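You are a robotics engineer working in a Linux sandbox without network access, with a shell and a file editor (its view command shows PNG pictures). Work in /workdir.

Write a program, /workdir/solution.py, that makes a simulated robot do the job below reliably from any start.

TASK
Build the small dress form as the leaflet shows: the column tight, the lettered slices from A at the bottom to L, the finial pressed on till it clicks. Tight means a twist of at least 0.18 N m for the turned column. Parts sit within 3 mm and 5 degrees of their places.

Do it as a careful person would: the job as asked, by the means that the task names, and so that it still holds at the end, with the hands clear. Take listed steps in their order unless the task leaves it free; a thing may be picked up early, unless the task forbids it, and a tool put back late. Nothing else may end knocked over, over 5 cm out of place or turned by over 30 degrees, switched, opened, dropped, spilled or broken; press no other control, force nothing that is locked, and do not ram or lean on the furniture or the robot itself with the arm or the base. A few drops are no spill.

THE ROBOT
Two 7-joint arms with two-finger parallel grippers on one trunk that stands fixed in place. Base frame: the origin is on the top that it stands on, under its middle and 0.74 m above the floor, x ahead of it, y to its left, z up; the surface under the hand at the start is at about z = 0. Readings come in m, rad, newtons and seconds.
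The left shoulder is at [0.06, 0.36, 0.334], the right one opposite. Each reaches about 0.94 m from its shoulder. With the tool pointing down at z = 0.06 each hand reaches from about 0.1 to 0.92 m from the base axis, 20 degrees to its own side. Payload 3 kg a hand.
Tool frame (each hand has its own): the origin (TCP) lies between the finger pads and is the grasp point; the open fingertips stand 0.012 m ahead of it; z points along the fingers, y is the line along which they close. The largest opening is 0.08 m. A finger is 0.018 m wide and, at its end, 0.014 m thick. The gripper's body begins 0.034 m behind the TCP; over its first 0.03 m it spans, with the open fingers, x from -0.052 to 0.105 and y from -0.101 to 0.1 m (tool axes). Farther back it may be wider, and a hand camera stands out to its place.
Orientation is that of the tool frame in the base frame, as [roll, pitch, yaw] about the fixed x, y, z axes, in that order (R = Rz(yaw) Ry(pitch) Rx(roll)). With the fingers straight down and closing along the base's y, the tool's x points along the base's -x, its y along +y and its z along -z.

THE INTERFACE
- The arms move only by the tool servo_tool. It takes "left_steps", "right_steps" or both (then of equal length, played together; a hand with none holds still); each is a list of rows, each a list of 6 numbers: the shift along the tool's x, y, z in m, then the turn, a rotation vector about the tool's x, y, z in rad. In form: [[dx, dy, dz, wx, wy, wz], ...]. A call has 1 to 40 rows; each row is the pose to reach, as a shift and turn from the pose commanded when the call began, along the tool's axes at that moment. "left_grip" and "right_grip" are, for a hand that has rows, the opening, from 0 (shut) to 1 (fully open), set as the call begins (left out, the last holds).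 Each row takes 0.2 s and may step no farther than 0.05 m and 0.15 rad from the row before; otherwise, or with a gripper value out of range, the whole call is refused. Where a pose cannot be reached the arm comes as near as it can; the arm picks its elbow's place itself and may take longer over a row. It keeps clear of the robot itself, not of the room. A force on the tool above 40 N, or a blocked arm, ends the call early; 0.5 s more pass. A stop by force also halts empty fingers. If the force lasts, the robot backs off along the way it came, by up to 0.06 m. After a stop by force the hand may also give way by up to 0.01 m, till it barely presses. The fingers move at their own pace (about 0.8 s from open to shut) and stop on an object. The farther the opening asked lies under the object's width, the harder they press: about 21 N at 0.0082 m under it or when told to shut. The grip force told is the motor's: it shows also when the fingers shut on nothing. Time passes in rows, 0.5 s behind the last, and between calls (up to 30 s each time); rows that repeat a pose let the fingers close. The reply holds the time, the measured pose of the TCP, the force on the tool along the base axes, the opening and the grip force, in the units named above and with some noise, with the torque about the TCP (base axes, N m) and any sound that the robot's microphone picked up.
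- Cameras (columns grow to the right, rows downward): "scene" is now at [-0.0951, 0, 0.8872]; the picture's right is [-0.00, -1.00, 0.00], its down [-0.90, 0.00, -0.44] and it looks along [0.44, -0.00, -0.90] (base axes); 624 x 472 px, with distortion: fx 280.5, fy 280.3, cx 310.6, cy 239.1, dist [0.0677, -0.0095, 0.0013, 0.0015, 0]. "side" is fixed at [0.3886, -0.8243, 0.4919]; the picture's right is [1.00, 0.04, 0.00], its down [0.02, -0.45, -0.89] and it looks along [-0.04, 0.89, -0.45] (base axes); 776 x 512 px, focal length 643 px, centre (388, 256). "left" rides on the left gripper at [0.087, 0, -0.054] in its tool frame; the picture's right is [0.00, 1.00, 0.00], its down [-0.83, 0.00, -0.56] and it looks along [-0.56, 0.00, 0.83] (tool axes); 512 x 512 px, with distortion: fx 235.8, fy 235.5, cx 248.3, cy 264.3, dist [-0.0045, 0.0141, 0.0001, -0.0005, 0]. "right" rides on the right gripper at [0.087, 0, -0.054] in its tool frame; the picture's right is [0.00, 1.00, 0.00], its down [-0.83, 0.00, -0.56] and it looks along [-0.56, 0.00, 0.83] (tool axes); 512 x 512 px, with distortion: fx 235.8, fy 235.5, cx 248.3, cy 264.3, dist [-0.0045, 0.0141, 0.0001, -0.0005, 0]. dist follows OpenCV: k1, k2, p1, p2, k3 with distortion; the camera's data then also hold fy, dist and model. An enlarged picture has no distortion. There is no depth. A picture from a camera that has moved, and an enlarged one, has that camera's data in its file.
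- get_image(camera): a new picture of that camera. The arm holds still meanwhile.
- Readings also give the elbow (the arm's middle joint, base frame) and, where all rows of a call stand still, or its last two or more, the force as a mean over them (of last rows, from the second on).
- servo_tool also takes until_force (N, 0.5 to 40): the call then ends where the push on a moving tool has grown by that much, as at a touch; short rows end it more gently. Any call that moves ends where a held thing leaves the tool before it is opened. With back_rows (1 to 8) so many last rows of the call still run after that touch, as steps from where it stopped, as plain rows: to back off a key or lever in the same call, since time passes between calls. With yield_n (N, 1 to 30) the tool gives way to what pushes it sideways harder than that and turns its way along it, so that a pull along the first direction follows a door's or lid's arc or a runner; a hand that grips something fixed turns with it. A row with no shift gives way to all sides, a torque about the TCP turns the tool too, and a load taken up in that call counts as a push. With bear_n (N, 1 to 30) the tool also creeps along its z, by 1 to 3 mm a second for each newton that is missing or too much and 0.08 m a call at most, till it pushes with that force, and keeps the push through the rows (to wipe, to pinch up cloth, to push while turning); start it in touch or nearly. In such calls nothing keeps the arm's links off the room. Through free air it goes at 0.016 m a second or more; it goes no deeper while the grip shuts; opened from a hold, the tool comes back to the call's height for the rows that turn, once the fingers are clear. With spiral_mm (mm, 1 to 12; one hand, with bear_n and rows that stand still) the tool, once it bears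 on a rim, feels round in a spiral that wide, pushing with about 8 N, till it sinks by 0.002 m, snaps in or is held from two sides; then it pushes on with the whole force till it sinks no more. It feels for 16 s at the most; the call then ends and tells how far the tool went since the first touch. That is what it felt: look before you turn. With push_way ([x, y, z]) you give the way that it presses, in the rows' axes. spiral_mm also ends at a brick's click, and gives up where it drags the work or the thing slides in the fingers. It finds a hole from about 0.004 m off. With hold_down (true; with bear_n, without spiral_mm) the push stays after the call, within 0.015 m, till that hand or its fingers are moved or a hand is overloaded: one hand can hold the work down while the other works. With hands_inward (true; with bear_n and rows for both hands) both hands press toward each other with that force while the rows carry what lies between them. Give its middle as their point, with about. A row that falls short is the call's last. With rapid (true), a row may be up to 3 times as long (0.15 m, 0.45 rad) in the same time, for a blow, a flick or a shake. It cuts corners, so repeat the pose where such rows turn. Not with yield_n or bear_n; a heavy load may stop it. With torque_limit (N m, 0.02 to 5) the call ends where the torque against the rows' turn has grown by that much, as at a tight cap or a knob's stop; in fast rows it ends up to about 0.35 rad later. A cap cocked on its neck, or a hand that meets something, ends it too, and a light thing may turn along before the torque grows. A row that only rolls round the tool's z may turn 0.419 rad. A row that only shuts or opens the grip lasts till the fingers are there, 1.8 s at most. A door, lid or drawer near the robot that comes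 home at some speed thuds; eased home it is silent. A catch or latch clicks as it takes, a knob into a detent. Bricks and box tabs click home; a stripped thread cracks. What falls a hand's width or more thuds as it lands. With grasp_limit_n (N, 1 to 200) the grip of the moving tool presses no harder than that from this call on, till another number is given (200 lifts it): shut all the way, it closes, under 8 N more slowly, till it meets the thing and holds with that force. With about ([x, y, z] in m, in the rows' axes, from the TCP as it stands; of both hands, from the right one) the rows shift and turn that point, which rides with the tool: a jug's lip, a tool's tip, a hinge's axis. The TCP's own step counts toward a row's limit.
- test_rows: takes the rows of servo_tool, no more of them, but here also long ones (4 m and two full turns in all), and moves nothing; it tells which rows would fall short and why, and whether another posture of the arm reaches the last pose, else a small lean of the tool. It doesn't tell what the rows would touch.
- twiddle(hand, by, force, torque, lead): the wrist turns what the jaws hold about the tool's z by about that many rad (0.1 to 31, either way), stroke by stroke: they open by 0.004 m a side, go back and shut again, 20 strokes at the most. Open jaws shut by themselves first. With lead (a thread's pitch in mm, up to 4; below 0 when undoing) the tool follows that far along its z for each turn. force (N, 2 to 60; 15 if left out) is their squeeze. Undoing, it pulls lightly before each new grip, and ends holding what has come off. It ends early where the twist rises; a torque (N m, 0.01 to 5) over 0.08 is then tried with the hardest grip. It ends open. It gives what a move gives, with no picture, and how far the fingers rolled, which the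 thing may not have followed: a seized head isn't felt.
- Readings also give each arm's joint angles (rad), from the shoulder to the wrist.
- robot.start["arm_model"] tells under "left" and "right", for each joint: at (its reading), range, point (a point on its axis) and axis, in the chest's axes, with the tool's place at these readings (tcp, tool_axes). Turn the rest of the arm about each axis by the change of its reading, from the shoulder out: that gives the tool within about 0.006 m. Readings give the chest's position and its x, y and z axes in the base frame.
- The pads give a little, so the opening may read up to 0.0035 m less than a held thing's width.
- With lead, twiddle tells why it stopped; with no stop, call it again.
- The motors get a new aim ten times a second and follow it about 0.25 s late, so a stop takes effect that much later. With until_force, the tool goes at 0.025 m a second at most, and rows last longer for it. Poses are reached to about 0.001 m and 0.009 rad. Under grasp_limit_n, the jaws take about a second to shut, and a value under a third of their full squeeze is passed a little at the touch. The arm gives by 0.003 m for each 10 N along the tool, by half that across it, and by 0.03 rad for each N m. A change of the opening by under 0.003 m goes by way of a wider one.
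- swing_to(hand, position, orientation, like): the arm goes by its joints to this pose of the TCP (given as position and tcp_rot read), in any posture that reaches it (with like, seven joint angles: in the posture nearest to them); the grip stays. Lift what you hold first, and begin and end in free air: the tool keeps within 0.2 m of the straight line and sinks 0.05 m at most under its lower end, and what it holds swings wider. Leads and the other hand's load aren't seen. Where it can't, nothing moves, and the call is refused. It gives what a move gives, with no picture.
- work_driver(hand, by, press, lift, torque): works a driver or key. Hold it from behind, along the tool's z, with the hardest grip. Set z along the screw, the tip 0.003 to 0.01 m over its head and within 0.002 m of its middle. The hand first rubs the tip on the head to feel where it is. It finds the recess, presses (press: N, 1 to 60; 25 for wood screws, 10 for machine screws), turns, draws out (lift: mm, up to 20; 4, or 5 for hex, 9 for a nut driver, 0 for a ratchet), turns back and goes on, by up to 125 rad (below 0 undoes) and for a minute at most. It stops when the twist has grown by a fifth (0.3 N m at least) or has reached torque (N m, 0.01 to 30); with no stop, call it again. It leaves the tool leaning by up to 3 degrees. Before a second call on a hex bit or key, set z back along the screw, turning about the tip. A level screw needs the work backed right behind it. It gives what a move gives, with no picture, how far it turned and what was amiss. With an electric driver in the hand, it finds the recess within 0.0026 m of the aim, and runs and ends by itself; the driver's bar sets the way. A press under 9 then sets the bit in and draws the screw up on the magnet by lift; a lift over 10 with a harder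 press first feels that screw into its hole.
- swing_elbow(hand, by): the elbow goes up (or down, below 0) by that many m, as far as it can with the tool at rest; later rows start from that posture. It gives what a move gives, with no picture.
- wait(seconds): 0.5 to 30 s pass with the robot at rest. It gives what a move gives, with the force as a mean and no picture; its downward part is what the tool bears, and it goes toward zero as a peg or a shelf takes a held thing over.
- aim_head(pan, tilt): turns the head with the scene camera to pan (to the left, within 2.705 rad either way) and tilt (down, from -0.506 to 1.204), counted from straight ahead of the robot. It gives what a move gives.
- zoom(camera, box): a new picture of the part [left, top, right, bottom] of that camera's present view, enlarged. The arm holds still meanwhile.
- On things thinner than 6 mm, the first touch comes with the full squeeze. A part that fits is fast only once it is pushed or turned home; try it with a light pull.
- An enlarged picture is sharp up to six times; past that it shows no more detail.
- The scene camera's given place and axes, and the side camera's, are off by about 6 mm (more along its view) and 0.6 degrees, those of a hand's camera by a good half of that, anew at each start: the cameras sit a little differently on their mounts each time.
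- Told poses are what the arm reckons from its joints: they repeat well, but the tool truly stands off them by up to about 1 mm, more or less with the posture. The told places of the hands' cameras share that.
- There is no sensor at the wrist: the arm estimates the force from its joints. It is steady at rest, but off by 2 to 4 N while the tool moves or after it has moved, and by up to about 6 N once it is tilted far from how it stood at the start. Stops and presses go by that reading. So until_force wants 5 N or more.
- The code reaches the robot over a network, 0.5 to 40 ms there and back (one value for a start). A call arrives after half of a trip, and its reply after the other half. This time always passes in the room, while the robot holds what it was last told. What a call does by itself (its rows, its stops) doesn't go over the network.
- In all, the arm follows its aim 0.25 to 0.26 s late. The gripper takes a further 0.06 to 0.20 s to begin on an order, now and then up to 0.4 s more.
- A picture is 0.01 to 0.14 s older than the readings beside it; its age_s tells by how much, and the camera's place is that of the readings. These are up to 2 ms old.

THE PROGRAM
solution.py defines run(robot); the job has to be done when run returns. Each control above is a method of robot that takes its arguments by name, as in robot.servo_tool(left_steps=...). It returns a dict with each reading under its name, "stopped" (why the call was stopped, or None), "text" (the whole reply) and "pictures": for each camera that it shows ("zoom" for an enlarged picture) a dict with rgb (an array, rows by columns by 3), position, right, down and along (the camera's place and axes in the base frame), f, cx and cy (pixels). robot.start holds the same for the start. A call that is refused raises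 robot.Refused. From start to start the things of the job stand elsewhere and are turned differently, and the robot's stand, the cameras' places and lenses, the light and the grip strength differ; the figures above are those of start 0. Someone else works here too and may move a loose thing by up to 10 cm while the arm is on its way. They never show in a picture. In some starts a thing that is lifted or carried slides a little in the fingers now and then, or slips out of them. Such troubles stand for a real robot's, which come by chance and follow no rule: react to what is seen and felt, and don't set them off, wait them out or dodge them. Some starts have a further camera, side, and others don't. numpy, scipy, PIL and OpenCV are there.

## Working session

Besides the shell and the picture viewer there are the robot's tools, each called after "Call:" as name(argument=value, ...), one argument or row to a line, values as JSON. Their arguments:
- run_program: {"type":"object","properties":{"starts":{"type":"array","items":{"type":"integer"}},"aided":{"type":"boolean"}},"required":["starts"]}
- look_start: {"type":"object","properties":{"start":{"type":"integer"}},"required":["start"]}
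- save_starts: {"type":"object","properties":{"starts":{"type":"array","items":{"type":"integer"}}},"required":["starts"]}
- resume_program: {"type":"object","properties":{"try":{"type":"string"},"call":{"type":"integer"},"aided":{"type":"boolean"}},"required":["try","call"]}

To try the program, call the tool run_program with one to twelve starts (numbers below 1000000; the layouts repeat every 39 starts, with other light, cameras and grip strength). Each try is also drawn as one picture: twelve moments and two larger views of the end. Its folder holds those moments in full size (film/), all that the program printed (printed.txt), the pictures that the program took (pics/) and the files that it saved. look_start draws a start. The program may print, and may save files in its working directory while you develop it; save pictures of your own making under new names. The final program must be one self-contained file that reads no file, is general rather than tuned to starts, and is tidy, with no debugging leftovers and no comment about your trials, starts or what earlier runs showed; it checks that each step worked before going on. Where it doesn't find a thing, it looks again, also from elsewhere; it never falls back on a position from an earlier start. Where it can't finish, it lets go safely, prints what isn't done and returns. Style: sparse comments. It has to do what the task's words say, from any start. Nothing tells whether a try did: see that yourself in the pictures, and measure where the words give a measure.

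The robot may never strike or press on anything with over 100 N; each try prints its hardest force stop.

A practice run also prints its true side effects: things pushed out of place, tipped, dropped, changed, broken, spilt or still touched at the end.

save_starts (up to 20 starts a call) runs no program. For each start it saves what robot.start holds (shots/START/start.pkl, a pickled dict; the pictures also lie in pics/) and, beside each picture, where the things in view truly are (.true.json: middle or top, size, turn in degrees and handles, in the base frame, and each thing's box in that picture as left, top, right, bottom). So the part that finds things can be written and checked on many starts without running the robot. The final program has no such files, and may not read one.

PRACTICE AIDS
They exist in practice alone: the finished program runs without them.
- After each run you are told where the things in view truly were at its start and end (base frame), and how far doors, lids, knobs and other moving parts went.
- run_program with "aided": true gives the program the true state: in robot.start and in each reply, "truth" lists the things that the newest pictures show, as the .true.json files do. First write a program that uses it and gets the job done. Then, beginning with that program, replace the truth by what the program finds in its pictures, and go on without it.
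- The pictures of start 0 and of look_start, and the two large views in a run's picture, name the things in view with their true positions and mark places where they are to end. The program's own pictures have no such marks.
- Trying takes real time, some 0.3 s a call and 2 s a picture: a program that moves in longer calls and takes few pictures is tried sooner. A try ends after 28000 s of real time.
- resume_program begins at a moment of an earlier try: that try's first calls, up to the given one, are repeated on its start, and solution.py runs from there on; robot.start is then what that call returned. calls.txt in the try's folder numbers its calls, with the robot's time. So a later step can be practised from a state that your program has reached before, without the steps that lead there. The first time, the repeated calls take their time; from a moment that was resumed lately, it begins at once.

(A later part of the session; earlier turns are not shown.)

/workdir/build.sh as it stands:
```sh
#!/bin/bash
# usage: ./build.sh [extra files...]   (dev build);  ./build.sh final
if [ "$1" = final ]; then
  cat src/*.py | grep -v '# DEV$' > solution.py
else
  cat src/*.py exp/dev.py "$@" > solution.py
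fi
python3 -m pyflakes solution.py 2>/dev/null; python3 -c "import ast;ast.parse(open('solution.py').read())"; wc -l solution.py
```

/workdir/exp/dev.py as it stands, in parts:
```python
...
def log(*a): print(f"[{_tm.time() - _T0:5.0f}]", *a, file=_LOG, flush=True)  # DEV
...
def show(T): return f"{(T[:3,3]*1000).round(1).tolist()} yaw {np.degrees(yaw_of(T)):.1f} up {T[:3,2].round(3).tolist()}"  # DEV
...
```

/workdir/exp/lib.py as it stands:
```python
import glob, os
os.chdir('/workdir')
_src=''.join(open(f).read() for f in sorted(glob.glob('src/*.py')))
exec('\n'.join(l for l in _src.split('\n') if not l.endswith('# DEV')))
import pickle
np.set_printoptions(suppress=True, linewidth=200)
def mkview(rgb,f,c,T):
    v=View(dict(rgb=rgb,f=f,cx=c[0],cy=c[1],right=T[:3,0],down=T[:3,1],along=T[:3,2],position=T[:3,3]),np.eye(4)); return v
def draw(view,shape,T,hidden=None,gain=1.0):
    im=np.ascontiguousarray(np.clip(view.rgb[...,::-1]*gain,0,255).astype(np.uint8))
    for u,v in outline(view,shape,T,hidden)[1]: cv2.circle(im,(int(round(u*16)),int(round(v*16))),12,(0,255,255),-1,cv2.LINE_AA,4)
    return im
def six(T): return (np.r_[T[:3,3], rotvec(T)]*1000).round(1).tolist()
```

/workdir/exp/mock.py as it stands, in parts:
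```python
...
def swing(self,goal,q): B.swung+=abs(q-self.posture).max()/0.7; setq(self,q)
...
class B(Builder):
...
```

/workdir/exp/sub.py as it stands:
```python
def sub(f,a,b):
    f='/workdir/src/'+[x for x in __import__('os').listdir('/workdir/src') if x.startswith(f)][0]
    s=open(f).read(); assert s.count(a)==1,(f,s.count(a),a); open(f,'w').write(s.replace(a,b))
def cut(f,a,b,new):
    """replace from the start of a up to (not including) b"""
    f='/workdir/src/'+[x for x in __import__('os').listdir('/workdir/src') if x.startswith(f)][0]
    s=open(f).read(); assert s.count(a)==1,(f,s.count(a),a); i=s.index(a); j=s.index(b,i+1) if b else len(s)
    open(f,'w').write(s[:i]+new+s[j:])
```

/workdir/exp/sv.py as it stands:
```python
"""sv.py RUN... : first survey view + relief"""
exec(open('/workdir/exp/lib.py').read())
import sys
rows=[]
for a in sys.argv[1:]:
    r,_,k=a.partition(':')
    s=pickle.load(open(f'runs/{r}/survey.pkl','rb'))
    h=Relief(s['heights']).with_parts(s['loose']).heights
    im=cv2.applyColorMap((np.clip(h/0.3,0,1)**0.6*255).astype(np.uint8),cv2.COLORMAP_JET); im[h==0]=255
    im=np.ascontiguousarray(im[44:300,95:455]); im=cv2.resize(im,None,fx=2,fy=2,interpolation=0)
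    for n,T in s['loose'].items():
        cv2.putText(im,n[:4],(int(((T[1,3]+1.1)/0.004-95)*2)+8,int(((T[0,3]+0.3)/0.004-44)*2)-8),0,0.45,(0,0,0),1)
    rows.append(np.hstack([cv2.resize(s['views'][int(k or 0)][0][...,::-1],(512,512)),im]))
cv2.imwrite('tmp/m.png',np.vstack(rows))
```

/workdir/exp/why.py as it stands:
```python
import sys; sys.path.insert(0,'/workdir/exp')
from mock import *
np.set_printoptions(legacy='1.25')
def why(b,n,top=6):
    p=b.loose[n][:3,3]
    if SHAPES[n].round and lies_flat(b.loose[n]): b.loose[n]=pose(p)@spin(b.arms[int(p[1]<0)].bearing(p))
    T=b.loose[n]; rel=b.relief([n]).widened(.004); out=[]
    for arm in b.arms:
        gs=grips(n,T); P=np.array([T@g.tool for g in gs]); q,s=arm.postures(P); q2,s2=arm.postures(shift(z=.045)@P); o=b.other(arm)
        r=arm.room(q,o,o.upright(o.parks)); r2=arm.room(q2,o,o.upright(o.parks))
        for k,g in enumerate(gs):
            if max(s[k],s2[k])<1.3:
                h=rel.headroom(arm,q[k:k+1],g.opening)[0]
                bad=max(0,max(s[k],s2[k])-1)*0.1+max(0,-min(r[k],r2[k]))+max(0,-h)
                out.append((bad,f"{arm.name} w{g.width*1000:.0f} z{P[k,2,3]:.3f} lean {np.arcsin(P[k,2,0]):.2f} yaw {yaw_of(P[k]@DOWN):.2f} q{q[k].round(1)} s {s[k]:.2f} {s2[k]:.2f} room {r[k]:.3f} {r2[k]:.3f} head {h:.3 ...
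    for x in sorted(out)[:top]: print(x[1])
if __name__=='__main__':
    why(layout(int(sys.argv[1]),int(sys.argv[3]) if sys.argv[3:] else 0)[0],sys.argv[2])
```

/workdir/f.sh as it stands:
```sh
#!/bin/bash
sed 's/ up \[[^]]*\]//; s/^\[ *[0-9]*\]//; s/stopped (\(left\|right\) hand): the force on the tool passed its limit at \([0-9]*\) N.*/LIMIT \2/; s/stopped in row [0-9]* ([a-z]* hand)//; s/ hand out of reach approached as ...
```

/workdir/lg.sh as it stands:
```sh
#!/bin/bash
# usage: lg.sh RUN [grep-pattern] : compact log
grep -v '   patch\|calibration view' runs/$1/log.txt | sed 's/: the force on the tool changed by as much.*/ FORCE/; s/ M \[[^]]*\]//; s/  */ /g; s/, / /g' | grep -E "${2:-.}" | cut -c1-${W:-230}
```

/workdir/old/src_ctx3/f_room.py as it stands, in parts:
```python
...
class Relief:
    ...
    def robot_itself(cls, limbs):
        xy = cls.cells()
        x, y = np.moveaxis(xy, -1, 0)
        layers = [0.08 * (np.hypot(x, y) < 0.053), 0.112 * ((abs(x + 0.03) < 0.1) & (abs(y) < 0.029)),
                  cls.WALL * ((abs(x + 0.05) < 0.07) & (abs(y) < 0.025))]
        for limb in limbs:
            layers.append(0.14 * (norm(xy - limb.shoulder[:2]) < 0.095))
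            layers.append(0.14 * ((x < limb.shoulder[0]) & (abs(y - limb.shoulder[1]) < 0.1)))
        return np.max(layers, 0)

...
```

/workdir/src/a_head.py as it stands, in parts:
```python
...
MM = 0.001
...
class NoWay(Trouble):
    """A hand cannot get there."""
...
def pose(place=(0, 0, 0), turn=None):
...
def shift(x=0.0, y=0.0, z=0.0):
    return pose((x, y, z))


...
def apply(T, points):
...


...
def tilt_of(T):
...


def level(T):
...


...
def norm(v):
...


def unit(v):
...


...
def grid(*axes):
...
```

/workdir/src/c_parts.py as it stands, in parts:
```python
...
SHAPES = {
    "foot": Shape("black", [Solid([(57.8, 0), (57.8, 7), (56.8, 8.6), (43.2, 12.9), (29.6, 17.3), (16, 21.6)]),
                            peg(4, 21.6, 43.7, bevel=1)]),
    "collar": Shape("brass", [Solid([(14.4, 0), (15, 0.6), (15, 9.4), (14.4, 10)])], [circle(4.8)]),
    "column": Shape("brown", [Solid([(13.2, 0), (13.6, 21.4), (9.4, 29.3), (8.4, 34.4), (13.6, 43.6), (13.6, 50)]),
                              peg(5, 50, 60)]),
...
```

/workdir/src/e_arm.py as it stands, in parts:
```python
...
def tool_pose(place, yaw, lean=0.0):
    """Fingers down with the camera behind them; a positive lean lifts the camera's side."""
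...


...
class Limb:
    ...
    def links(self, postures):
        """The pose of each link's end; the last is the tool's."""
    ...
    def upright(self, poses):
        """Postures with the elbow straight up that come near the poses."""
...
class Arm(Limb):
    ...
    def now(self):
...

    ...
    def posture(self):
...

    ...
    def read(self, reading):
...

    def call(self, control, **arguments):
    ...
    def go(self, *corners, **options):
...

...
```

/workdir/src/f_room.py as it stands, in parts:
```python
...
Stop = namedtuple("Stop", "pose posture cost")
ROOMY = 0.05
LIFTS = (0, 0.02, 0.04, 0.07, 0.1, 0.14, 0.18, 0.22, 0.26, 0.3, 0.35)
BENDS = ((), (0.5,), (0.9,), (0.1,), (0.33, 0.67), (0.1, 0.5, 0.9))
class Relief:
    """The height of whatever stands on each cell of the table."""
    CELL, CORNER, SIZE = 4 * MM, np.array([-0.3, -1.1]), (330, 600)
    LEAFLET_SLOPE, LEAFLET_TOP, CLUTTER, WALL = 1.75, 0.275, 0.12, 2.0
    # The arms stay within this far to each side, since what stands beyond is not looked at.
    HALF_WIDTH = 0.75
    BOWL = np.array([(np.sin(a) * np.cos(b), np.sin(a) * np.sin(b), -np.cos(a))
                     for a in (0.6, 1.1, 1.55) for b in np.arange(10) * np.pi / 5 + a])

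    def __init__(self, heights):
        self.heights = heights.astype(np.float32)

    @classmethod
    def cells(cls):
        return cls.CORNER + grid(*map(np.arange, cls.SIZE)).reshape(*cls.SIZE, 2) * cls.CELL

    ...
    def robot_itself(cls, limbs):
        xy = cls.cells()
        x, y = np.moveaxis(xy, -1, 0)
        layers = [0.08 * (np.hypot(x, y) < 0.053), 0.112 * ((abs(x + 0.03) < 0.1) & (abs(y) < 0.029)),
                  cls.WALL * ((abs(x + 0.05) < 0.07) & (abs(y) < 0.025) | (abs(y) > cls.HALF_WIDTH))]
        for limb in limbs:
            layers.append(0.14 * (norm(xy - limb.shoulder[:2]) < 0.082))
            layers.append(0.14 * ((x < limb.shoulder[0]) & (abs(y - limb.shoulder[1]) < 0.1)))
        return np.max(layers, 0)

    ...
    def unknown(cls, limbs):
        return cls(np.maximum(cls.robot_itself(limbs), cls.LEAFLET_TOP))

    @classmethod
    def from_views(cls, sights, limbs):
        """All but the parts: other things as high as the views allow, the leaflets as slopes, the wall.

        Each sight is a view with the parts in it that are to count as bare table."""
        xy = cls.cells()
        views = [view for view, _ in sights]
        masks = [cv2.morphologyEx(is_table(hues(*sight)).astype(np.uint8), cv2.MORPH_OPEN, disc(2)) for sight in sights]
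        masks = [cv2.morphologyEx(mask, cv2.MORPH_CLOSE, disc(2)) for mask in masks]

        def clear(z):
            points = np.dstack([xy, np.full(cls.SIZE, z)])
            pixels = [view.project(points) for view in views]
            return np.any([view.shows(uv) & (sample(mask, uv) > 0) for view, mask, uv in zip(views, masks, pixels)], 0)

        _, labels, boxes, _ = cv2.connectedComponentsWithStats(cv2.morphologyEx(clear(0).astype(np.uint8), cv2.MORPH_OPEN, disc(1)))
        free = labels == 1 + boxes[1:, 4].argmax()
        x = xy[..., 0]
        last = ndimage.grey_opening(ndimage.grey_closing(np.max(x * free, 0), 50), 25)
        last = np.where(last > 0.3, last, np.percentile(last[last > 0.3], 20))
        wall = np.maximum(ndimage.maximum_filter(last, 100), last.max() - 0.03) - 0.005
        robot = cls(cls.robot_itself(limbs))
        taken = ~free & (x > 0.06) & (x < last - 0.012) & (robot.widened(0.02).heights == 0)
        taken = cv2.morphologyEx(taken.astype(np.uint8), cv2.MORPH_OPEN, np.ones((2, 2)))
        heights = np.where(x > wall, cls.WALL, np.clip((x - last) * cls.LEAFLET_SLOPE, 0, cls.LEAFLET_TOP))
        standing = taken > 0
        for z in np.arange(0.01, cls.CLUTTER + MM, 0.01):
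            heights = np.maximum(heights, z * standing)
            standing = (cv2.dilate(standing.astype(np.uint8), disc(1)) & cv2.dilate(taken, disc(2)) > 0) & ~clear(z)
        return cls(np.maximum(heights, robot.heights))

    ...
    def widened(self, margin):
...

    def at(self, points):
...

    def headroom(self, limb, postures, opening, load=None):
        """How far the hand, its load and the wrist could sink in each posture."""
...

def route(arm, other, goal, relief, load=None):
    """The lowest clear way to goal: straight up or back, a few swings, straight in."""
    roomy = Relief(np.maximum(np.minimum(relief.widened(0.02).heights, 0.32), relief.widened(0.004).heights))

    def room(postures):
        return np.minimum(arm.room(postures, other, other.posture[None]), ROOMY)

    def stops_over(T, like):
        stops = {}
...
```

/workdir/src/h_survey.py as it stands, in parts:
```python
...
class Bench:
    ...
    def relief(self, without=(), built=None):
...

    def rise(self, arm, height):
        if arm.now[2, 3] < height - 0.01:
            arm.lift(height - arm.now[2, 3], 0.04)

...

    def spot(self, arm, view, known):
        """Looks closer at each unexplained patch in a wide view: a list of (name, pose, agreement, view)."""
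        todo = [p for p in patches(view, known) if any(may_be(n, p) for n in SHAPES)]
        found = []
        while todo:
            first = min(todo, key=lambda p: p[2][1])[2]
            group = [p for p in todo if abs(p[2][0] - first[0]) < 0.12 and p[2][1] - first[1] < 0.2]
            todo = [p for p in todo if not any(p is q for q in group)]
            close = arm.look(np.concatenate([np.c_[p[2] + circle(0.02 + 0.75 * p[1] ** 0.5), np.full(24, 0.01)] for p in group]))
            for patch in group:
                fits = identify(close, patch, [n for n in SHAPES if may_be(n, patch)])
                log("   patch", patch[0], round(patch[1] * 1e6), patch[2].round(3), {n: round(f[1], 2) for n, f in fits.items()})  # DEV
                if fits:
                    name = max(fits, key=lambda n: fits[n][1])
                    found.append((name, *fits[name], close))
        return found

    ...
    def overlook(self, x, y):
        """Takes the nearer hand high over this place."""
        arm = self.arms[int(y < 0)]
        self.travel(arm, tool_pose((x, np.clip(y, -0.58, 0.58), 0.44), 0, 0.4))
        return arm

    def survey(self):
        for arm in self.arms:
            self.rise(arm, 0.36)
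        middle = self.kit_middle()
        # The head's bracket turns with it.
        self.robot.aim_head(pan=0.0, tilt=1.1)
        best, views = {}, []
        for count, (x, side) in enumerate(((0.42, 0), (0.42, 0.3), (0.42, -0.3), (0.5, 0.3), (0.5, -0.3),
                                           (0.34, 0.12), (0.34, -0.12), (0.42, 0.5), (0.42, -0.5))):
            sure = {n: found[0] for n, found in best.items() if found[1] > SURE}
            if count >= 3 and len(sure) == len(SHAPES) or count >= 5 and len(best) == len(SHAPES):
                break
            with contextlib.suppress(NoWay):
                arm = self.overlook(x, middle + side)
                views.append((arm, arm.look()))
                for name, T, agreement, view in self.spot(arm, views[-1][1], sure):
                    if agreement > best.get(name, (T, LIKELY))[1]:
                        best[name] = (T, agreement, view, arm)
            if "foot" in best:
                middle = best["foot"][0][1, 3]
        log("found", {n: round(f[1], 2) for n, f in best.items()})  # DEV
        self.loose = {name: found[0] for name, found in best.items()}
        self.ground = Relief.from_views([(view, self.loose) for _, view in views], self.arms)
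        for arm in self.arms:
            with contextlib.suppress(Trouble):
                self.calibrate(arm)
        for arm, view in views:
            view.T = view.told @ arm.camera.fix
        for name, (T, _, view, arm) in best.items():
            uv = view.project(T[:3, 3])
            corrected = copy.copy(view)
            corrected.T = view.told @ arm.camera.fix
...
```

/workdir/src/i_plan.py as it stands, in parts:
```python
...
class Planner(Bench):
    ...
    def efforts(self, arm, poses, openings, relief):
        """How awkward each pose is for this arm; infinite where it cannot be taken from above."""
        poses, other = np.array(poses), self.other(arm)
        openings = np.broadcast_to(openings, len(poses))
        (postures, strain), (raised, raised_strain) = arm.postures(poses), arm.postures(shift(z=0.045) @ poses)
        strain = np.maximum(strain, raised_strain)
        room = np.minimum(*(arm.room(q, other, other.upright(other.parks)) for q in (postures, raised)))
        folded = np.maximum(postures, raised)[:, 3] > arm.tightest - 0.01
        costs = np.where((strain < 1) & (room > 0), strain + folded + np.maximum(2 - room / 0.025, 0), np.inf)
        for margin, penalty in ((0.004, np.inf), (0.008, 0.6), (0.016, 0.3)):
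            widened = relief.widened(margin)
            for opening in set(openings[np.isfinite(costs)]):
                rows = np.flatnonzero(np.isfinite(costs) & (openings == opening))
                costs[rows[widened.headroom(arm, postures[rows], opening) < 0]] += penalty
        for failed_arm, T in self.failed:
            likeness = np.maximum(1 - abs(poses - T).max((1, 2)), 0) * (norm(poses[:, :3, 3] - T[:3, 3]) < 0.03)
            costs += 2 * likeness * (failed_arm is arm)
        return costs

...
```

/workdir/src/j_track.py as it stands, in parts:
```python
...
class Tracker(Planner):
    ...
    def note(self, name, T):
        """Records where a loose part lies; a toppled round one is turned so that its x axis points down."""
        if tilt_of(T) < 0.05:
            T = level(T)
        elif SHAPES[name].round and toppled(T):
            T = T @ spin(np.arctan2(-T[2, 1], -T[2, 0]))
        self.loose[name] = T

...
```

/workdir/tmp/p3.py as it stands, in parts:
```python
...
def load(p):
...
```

```bash
cd /workdir && W=400 ./lg.sh 017_start30 'refused|PLAN [BC]' | ./f.sh 170; echo == 31; W=400 ./lg.sh 017_start31 | grep -B7 -m1 'no clear way' | ./f.sh; grep -m1 'passed its limit' runs/017_start6/log.txt | sed 's/.*M \[[^]]*\]//'; python3 - <<'EOF'
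import json,glob
o=[]
for k in range(39):
    for f in glob.glob(f'/workdir/shots/{k}/pics/*.true.json'):
        t=json.load(open(f)); t=t if isinstance(t,list) else t['things']
        c=[x['centre'][1] for x in t if x['name']=='form foot']
        if c: o.append(f'{k}:{c[0]:.2f}'); break
print(*o)
EOF
```

```text
 PLAN B right 4.7 grip 1.7 lean 0.85 use 1 [255.0 83.3 0.0] yaw 45.0
 PLAN B left 0.1 grip 0 lean 0.0 use 2 [361.8 -86.2 108.4] yaw -157.5
 PLAN C right 2.0 grip 1.0 lean 0.5 use 2 [361.5 -86.5 121.4] yaw -157.8
 refused [361.6 -88.0 183.4] yaw -156.9 [-0.06 -0.28 0.92 2.97 0.08 -0.1 0.41] [0.046 0.095 0.151 0.175 0.119 0.062]
 refused [284.3 324.0 71.8] yaw -144.1 [1.25 0.86 0. 1.45 0. 0.83 0.63] [ 0.213 0.293 0.309 0.209 0.094 -0.002]
 refused [284.3 324.0 71.8] yaw 13.4 [ 1.25 0.86 0. 1.45 -0. 0.83 -2.12] [ 0.213 0.288 0.309 0.208 0.095 -0.002]
 refused [284.3 324.0 71.8] yaw -76.6 [ 1.25 0.86 0. 1.45 0. 0.83 -0.55] [ 0.213 0.287 0.304 0.209 0.095 -0.002]
 refused [284.3 324.0 71.8] yaw 80.9 [ 1.25 0.86 0. 1.45 -0. 0.83 -3.3 ] [ 0.213 0.295 0.309 0.208 0.095 -0.002]
 refused [284.3 324.0 71.8] yaw 170.9 [1.25 0.86 0. 1.45 0. 0.83 1.41] [ 0.213 0.297 0.309 0.209 0.095 -0.002]
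 refused [193.0 -361.4 55.8] yaw -0.6 [ 1.13 1.07 0.24 1.15 0.3 1.11 -2.04] [0.199 0.154 0.115 0.068 0.019 0.004]
== 31
 217.5 r [295.7 -480.2 150.0] yaw -2.63 gap 70.9 F [-1.1 0.6 -0.1]
 STEP collar t 217.5
 220.5 l swing [420.3 17.1 439.6] yaw -0.00 gap 80.0 F [-0.1 2.5 -0.1]
 measure 19 B 0.69 [364.9 -418.3 -1.1] yaw 27.6 moved [2.3 -5.7 -1.1 -1.3 1.0 482.4] TRUE [([0.363 -0.415 0.01] 28.0 0 [0.0 0.02])]
 STEP collar t 220.5
 PLAN B right 0.2 grip 0 lean 0.0 use 1 [480.0 -451.0 0.0] yaw 90.0
 224.9 r [295.7 -480.9 150.0] yaw -2.63 gap 70.9 F [-1.4 0.5 -0.1]
 TROUBLE NoWay the right hand has no clear way
 stopped in row 3 (right hand): the force on the tool passed its limit at 40 N (the readings are from after the stop); the commanded pose is now the measured one
0:0.03 1:0.14 2:0.13 3:0.08 4:0.10 5:-0.04 6:0.45 7:0.00 8:-0.06 9:0.04 10:0.09 11:-0.02 12:-0.09 13:-0.06 14:0.01 15:0.04 16:-0.10 17:0.04 18:-0.05 19:0.00 20:-0.06 21:0.35 22:0.04 23:-0.06 24:0.04 25:-0.02 26:-0.02 27:-0.13 28:-0.13 29:-0.07 30:-0.09 31:-0.17 32:-0.03 33:-0.11 34:0.03 35:-0.06 36:0.04 37:0.43 38:0.03
```

```bash
cd /workdir && grep -B22 -m1 'no clear way' runs/017_start31/log.txt | grep ' r s\|PLAN' | sed 's/F \[[^]]*\]//' | ./f.sh 170 | tail -8; grep -B3 -m2 'refused' runs/017_start30/log.txt | sed 's/F \[[^]]*\]//' | ./f.sh 170
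```

```text
   205.1 r [296.4, -481.1, 149.3] yaw 0.49 gap 0.0  M [-0.188, -0.344, -0.164, 2.948, -0.461, 0.864, -0.468]
   207.3 r swing [420.3, -481.6, 440.4] yaw 0.00 gap 0.0  M [-0.248, -0.307, -0.014, 2.079, -0.108, 1.758, -0.262]
 PLAN B right 1.8 grip 0 lean 0.0 use 1 [480.0, -451.0, 0.0] yaw 90.0
   211.6 r [420.2, -481.8, 439.9] yaw 0.00 gap 70.9  M [-0.248, -0.305, -0.014, 2.079, -0.108, 1.758, -0.262]
   214.6 r swing [296.3, -480.9, 52.4] yaw -2.63 gap 70.9  M [0.321, 0.11, -0.492, 3.014, 1.016, 0.058, 1.45]
   217.5 r [295.7, -480.2, 150.0] yaw -2.63 gap 70.9  M [1.758, 1.122, -1.829, 3.033, 1.264, 1.15, 1.365]
 PLAN B right 0.2 grip 0 lean 0.0 use 1 [480.0, -451.0, 0.0] yaw 90.0
   224.9 r [295.7, -480.9, 150.0] yaw -2.63 gap 70.9  M [1.754, 1.121, -1.829, 3.032, 1.262, 1.148, 1.363]
    measure 45 C 0.62 [128.3, 177.5, 0.1] yaw -6.6 moved [-0.3, 0.6, -0.2, -5.5, -1.5, -12.1] TRUE [([0.129, 0.179, 0.01], -6.0, 0, [0.0, 0.02])]
   324.5 r [128.9, 178.2, 17.1] yaw 3.04 gap 53.0  M [0.946, 0.661, 0.401, 2.124, 0.49, 0.55, -2.203]
   325.6 r [128.5, 177.9, 47.4] yaw 3.04 gap 53.0  M [0.93, 0.585, 0.417, 2.15, 0.489, 0.595, -2.176]
    refused [361.6, -88.0, 183.4] yaw -156.9 [-0.06 -0.28  0.92  2.97  0.08 -0.1   0.41] [0.046 0.095 0.151 0.175 0.119 0.062]
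--
   546.9 r [420.2, -533.7, 403.7] yaw -0.45 gap 38.9  M [-0.433, -0.499, -0.012, 2.384, -0.009, 1.257, 0.003]
   550.0 l swing [419.8, 534.6, 404.2] yaw 0.45 gap 48.4  M [-0.435, -0.501, -0.012, 2.386, -0.007, 1.253, 0.003]
   552.2 r swing [390.6, -218.4, 403.5] yaw 0.09 gap 38.9  M [0.41, -0.632, -0.003, 2.484, -0.005, 1.292, 0.321]
    refused [284.3, 324.0, 71.8] yaw -144.1 [1.25 0.86 0.   1.45 0.   0.83 0.63] [ 0.213  0.293  0.309  0.209  0.094 -0.002]
```

```bash
cd /workdir && python3 - <<'EOF'
exec(open('/workdir/exp/sub.py').read())
sub('f','''    # The arms stay within this far to each side, since what stands beyond is not looked at.
    HALF_WIDTH = 0.75
''','''    # Farther to the side than this, the arms go only where the table has been seen.
    HALF_WIDTH = 0.74
''')
sub('f','''((abs(x + 0.05) < 0.07) & (abs(y) < 0.025) | (abs(y) > cls.HALF_WIDTH))]''','''((abs(x + 0.05) < 0.07) & (abs(y) < 0.025))]''')
sub('f','''        return cls(np.maximum(cls.robot_itself(limbs), cls.LEAFLET_TOP))
''','''        beyond = abs(cls.cells()[..., 1]) > cls.HALF_WIDTH
        return cls(np.maximum(cls.robot_itself(limbs), np.where(beyond, cls.WALL, cls.LEAFLET_TOP)))
''')
sub('f','''        x = xy[..., 0]
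        last =''','''        x, y = np.moveaxis(xy, -1, 0)
        last =''')
sub('f','''        heights = np.where(x > wall, cls.WALL,''','''        table = y[0, free.sum(0) * cls.CELL > 0.08]
        beyond = (abs(y) > cls.HALF_WIDTH) & ((y < table.min() + 0.03) | (y > table.max() - 0.03))
        heights = np.where((x > wall) | beyond, cls.WALL,''')
sub('f','the leaflets as slopes, the wall.','the leaflets as slopes, the walls.')
cut('f','def route(',None,'''class Router:
    """Finds ways for one arm, with its load, over the relief and past the other arm."""

    def __init__(self, arm, other, relief):
        self.arm, self.other, self.relief = arm, other, relief
        self.roomy = Relief(np.maximum(np.minimum(relief.widened(0.02).heights, 0.32), relief.widened(0.004).heights))
        self.load = None if arm.hold is None else apply(arm.hold.part, SHAPES[arm.hold.name].points)

    def room(self, postures):
        return np.minimum(self.arm.room(np.atleast_2d(postures), self.other, self.other.posture[None]), ROOMY)

    def free(self, postures):
        return self.roomy.headroom(self.arm, postures, self.arm.gap, self.load) > 0.012

    def stops_over(self, T, like):
        """Places in free air that a straight line joins to the pose."""
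        arm, stops = self.arm, {}
        outward = T[:2, 3] - arm.shoulder[:2]
        easier = unit(outward) * np.sign(0.5 - norm(outward))
        for slant in ((0, 0), 0.4 * easier, easier, (0.7 * np.sign(0.35 - T[0, 3]), 0)):
            poses = np.array([pose(lift * np.r_[slant, 1]) @ T for lift in LIFTS])
            postures, strain = arm.postures(poses, like)
            clear = (self.relief.headroom(arm, postures, arm.gap, self.load) >= 0) | (norm(slant) == 0)
            open_way = np.logical_and.accumulate(np.r_[True, ((strain < 1.25) & clear)[1:]])
            least = np.minimum.accumulate(self.room(postures))
            costs = LIFTS + 0.01 * norm(slant) + 20 * (least[0] - least) + 0.2 * abs(postures[:, 2])
            for k in np.flatnonzero(open_way & self.free(postures)):
                if k not in stops or costs[k] < stops[k].cost:
                    stops[k] = Stop(poses[k], postures[k], costs[k])
        return list(stops.values())

    def swing_cost(self, first, last):
        postures = np.linspace(first, last, 3 + int(abs(last - first).max() / 0.04))
        places = self.arm.links(postures)[:, 6, :3, 3]
        direct = norm(np.cross(places - places[0], unit(places[-1] - places[0]))).max() < 0.16
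        even = places[:, 2].min() > places[[0, -1], 2].min() - 0.04
        if not (direct and even and self.free(postures).all()):
            return np.inf
        rooms = self.room(postures)
        return 20 * (rooms[[0, -1]].min() - rooms.min())

    def via(self, start, end, share):
        arm = self.arm
        T = arm.links((start.posture + share * (end.posture - start.posture))[None])[0, 6]
        T[:3, 3] = np.r_[arm.shoulder[:2] + 0.36 * unit(T[:2, 3] - arm.shoulder[:2]), max(start.pose[2, 3], end.pose[2, 3])]
        postures, strain = arm.postures([T])
        return [Stop(T, postures[0], 0)] if strain[0] < 1 else []

    def route(self, goal):
        """The lowest clear way to goal: straight up or back, a few swings, straight in."""
        starts, ends = self.stops_over(self.arm.now, self.arm.posture), self.stops_over(goal, None)
        ways = [(1.1 * start.cost + end.cost + 0.15 * len(bends), start, end, bends)
                for start, end, bends in itertools.product(starts, ends, BENDS)]
        lowest, best = np.inf, None
        for cost, start, end, bends in sorted(ways, key=lambda way: way[0]):
            if cost >= lowest:
                break
            stops = [start, *(stop for share in bends for stop in self.via(start, end, share)), end]
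            for first, last in zip(stops, stops[1:]):
                cost += self.swing_cost(first.posture, last.posture) if cost < lowest else 0
            if cost < lowest:
                lowest, best = cost, stops
        if best is None:
            raise NoWay(f"the {self.arm.name} hand has no clear way")
        return best


''')
cut('h','    def rise(self','    def spot','''    def router(self, arm):
        return Router(arm, self.other(arm), self.relief())

    def rise(self, arm, height):
        stops = self.router(arm).stops_over(arm.now, arm.posture)
        if stops and arm.now[2, 3] < height - 0.01:
            arm.go(min(stops, key=lambda stop: stop.cost + 4 * max(height - stop.pose[2, 3], 0)).pose)
        if abs(arm.posture[2]) > 1:
            arm.call("swing_elbow", hand=arm.name, by=0.3)

    def make_way(self, arm, postures, weights=1.0):
        """Parks the other arm where it leaves most room for these postures."""
        other = self.other(arm)
        gaps = arm.gaps(postures, other, np.r_[[other.posture], other.upright(other.parks)])
        crowding = np.max(norm(np.maximum(0.08 - gaps.min(2), 0)).T * weights, 1)
        for k in np.argsort(crowding.round(3), kind="stable"):
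            if crowding[k] > crowding[0] - 0.003:
                return
            with contextlib.suppress(NoWay):
                return self.move(other, other.parks[k - 1])

    def move(self, arm, goal):
        router = self.router(arm)
        stops = router.route(goal)
        if stops[0].pose[2, 3] > arm.now[2, 3] + 0.005:
            arm.go(stops[0].pose)
        for stop in stops[1:]:
            try:
                arm.swing(stop.pose, stop.posture)
            except NoWay:
                log("   refused", show(stop.pose), stop.posture.round(2), router.room(np.linspace(arm.posture, stop.posture, 6)).round(3))  # DEV
                if router.room(stop.posture)[0] < ROOMY:
                    raise
                # Out of a tight place, rows may get through where a swing does not.
                arm.go(*arm.links(np.linspace(arm.posture, stop.posture, 12)[1:-1])[:, 6], stop.pose)
        if stops[-1].pose[2, 3] > goal[2, 3] + 0.005:
            arm.go(goal)

    def travel(self, arm, goal):
        low = arm.upright(np.array([arm.now, goal]))
        high = arm.upright(np.array([shift(z=max(0.2 - T[2, 3], 0)) @ T for T in (arm.now, goal)]))
        self.make_way(arm, np.r_[low, np.linspace(*low, 12), np.linspace(*high, 12)], np.r_[1, 1, np.full(24, 0.5)])
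        self.move(arm, goal)

''')
sub('h','''        self.travel(arm, tool_pose((x, np.clip(y, -0.58, 0.58), 0.44), 0, 0.4))
''','''        row = grid([x], arm.shoulder[1] + np.linspace(-0.6, 0.6, 61))
        sides = row[self.ground.at(row) < Relief.WALL, 1]
        self.travel(arm, tool_pose((x, np.clip(y, sides.min() + 0.16, sides.max() - 0.16), 0.44), 0, 0.4))
''')
sub('h','''                        best[name] = (T, agreement, view, arm)
''','''                        best[name] = (T, agreement, view, arm)
                self.loose = {name: found[0] for name, found in best.items()}
                self.ground = Relief.from_views([(view, self.loose) for _, view in views], self.arms)
''')
sub('h','''        self.loose = {name: found[0] for name, found in best.items()}
        self.ground = Relief.from_views([(view, self.loose) for _, view in views], self.arms)
        for arm in self.arms:''','''        for arm in self.arms:''')
sub('i','likeness = np.maximum(1 - abs(poses - T).max((1, 2)), 0) *','likeness = np.maximum(1 - abs(poses - T).max((1, 2)), 0.3) *')
sub('j','''        if tilt_of(T) < 0.05:
            T = level(T)
''','''        T = shift(z=max(-apply(T, SHAPES[name].points)[:, 2].min() - 0.5 * MM, 0)) @ T
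        if tilt_of(T) < 0.05:
            T = level(T)
''')
EOF
./build.sh; python3 exp/why.py 25 neck;  python3 exp/sv.py 016_start28:1 011_start6:1
```

```text
1961 solution.py
left w6 z0.038 lean 0.85 yaw 0.33 q[-0.3  0.2  0.   3.   0.   0.8  0. ] s 0.00 0.50 room 0.023 0.015 head -0.030
left w6 z0.038 lean 0.93 yaw 0.33 q[-0.3  0.3 -0.   2.9 -0.   0.9 -0. ] s 0.00 0.00 room 0.033 0.025 head -0.036
left w24 z0.027 lean 0.85 yaw 0.33 q[-0.3  0.3  0.   3.   0.   0.8  0. ] s 0.00 0.35 room 0.028 0.015 head -0.041
left w6 z0.037 lean 1.00 yaw 0.33 q[-0.3  0.3 -0.   2.9  0.   1.  -0. ] s 0.00 0.00 room 0.041 0.034 head -0.042
left w25 z0.022 lean 0.85 yaw 0.33 q[-0.3  0.3 -0.   2.9  0.   0.8  0. ] s 0.00 0.26 room 0.030 0.016 head -0.046
left w24 z0.027 lean 0.93 yaw 0.33 q[-0.3  0.3 -0.   2.9 -0.   0.9 -0. ] s 0.00 0.00 room 0.037 0.025 head -0.047
```

```bash
cd /workdir && cat > tmp/t.py <<'EOF'
import sys; sys.path.insert(0,'/workdir/exp')
from mock import *
b=B(R)
for f in sorted(glob.glob('runs/01[1-7]*/survey.pkl')):
    s=pickle.load(open(f,'rb'))
    g=Relief.from_views([(mkview(*v),s['loose']) for v in s['views']],b.arms)
    ys=np.arange(-1.1,1.3,0.004); ok=ys[g.at(grid([0.3],ys))<2]
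    g1=Relief.from_views([(mkview(*v),s['loose']) for v in s['views'][:1]],b.arms); ok1=ys[g1.at(grid([0.3],ys))<2]
    xs=np.arange(0.3,1,0.004); 
    print(f[5:-11],round(s['loose']['foot'][1,3],2),round(ok.min(),2),round(ok.max(),2),'|',round(ok1.min(),2),round(ok1.max(),2), xs[g.at(grid(xs,[0]))<2].max().round(2), xs[g1.at(grid(xs,[0]))<2].max().round(2),end=';  ')
EOF
python3 tmp/t.py
```

```text
011_start0 0.03 -0.78 0.9 | -0.74 0.74 0.74 0.67;  011_start1 0.14 -0.74 1.0 | -0.74 0.74 0.74 0.64;  011_start2 0.13 -0.74 0.98 | -0.74 0.76 0.74 0.73;  011_start24 0.04 -0.79 0.9 | -0.74 0.74 0.74 0.6;  011_start3 0.08 -0.74 0.91 | -0.74 0.74 0.71 0.65;  011_start6 0.45 -0.74 1.26 | -0.74 0.81 0.74 0.74;  012_start0 0.03 -0.78 0.9 | -0.74 0.74 0.74 0.68;  012_start1 0.14 -0.74 0.99 | -0.74 0.74 0.74 0.64;  012_start3 0.08 -0.74 0.91 | -0.74 0.74 0.71 0.66;  012_start4 0.1 -0.74 0.92 | -0.74 0.74 0.74 0.67;  016_start10 0.09 -0.74 0.92 | -0.74 0.74 0.69 0.64;  016_start15 0.04 -0.76 0.89 | -0.74 0.74 0.74 0.66;  016_start25 -0.02 -0.82 0.84 | -0.74 0.74 0.66 0.64;  016_start28 -0.13 -0.94 0.74 | -0.74 0.74 0.74 0.73;  016_start3 0.08 -0.74 0.9 | -0.74 0.74 0.71 0.66;  016_start30 -0.09 -0.91 0.78 | -0.74 0.74 0.74 0.62;  016_start31 -0.17 -0.99 0.74 | -0.74 0.74 0.74 0.68;  016_start4 0.1 -0.74 0.95 | -0.74 0.74 0.74 0.67;  017_start15 0.04 -0.76 0.89 | -0.74 0.74 0.73 0.66;  017_start25 -0.02 -0.82 0.83 | -0.74 0.74 0.66 0.64;  017_start30 -0.09 -0.91 0.77 | -0.74 0.74 0.74 0.62;  017_start31 -0.17 -0.99 0.74 | -0.74 0.74 0.74 0.69;  017_start4 0.1 -0.74 0.95 | -0.74 0.74 0.74 0.68;  017_start6 0.45 -0.74 0.74 | -0.74 0.74 0.74 0.74;  
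```

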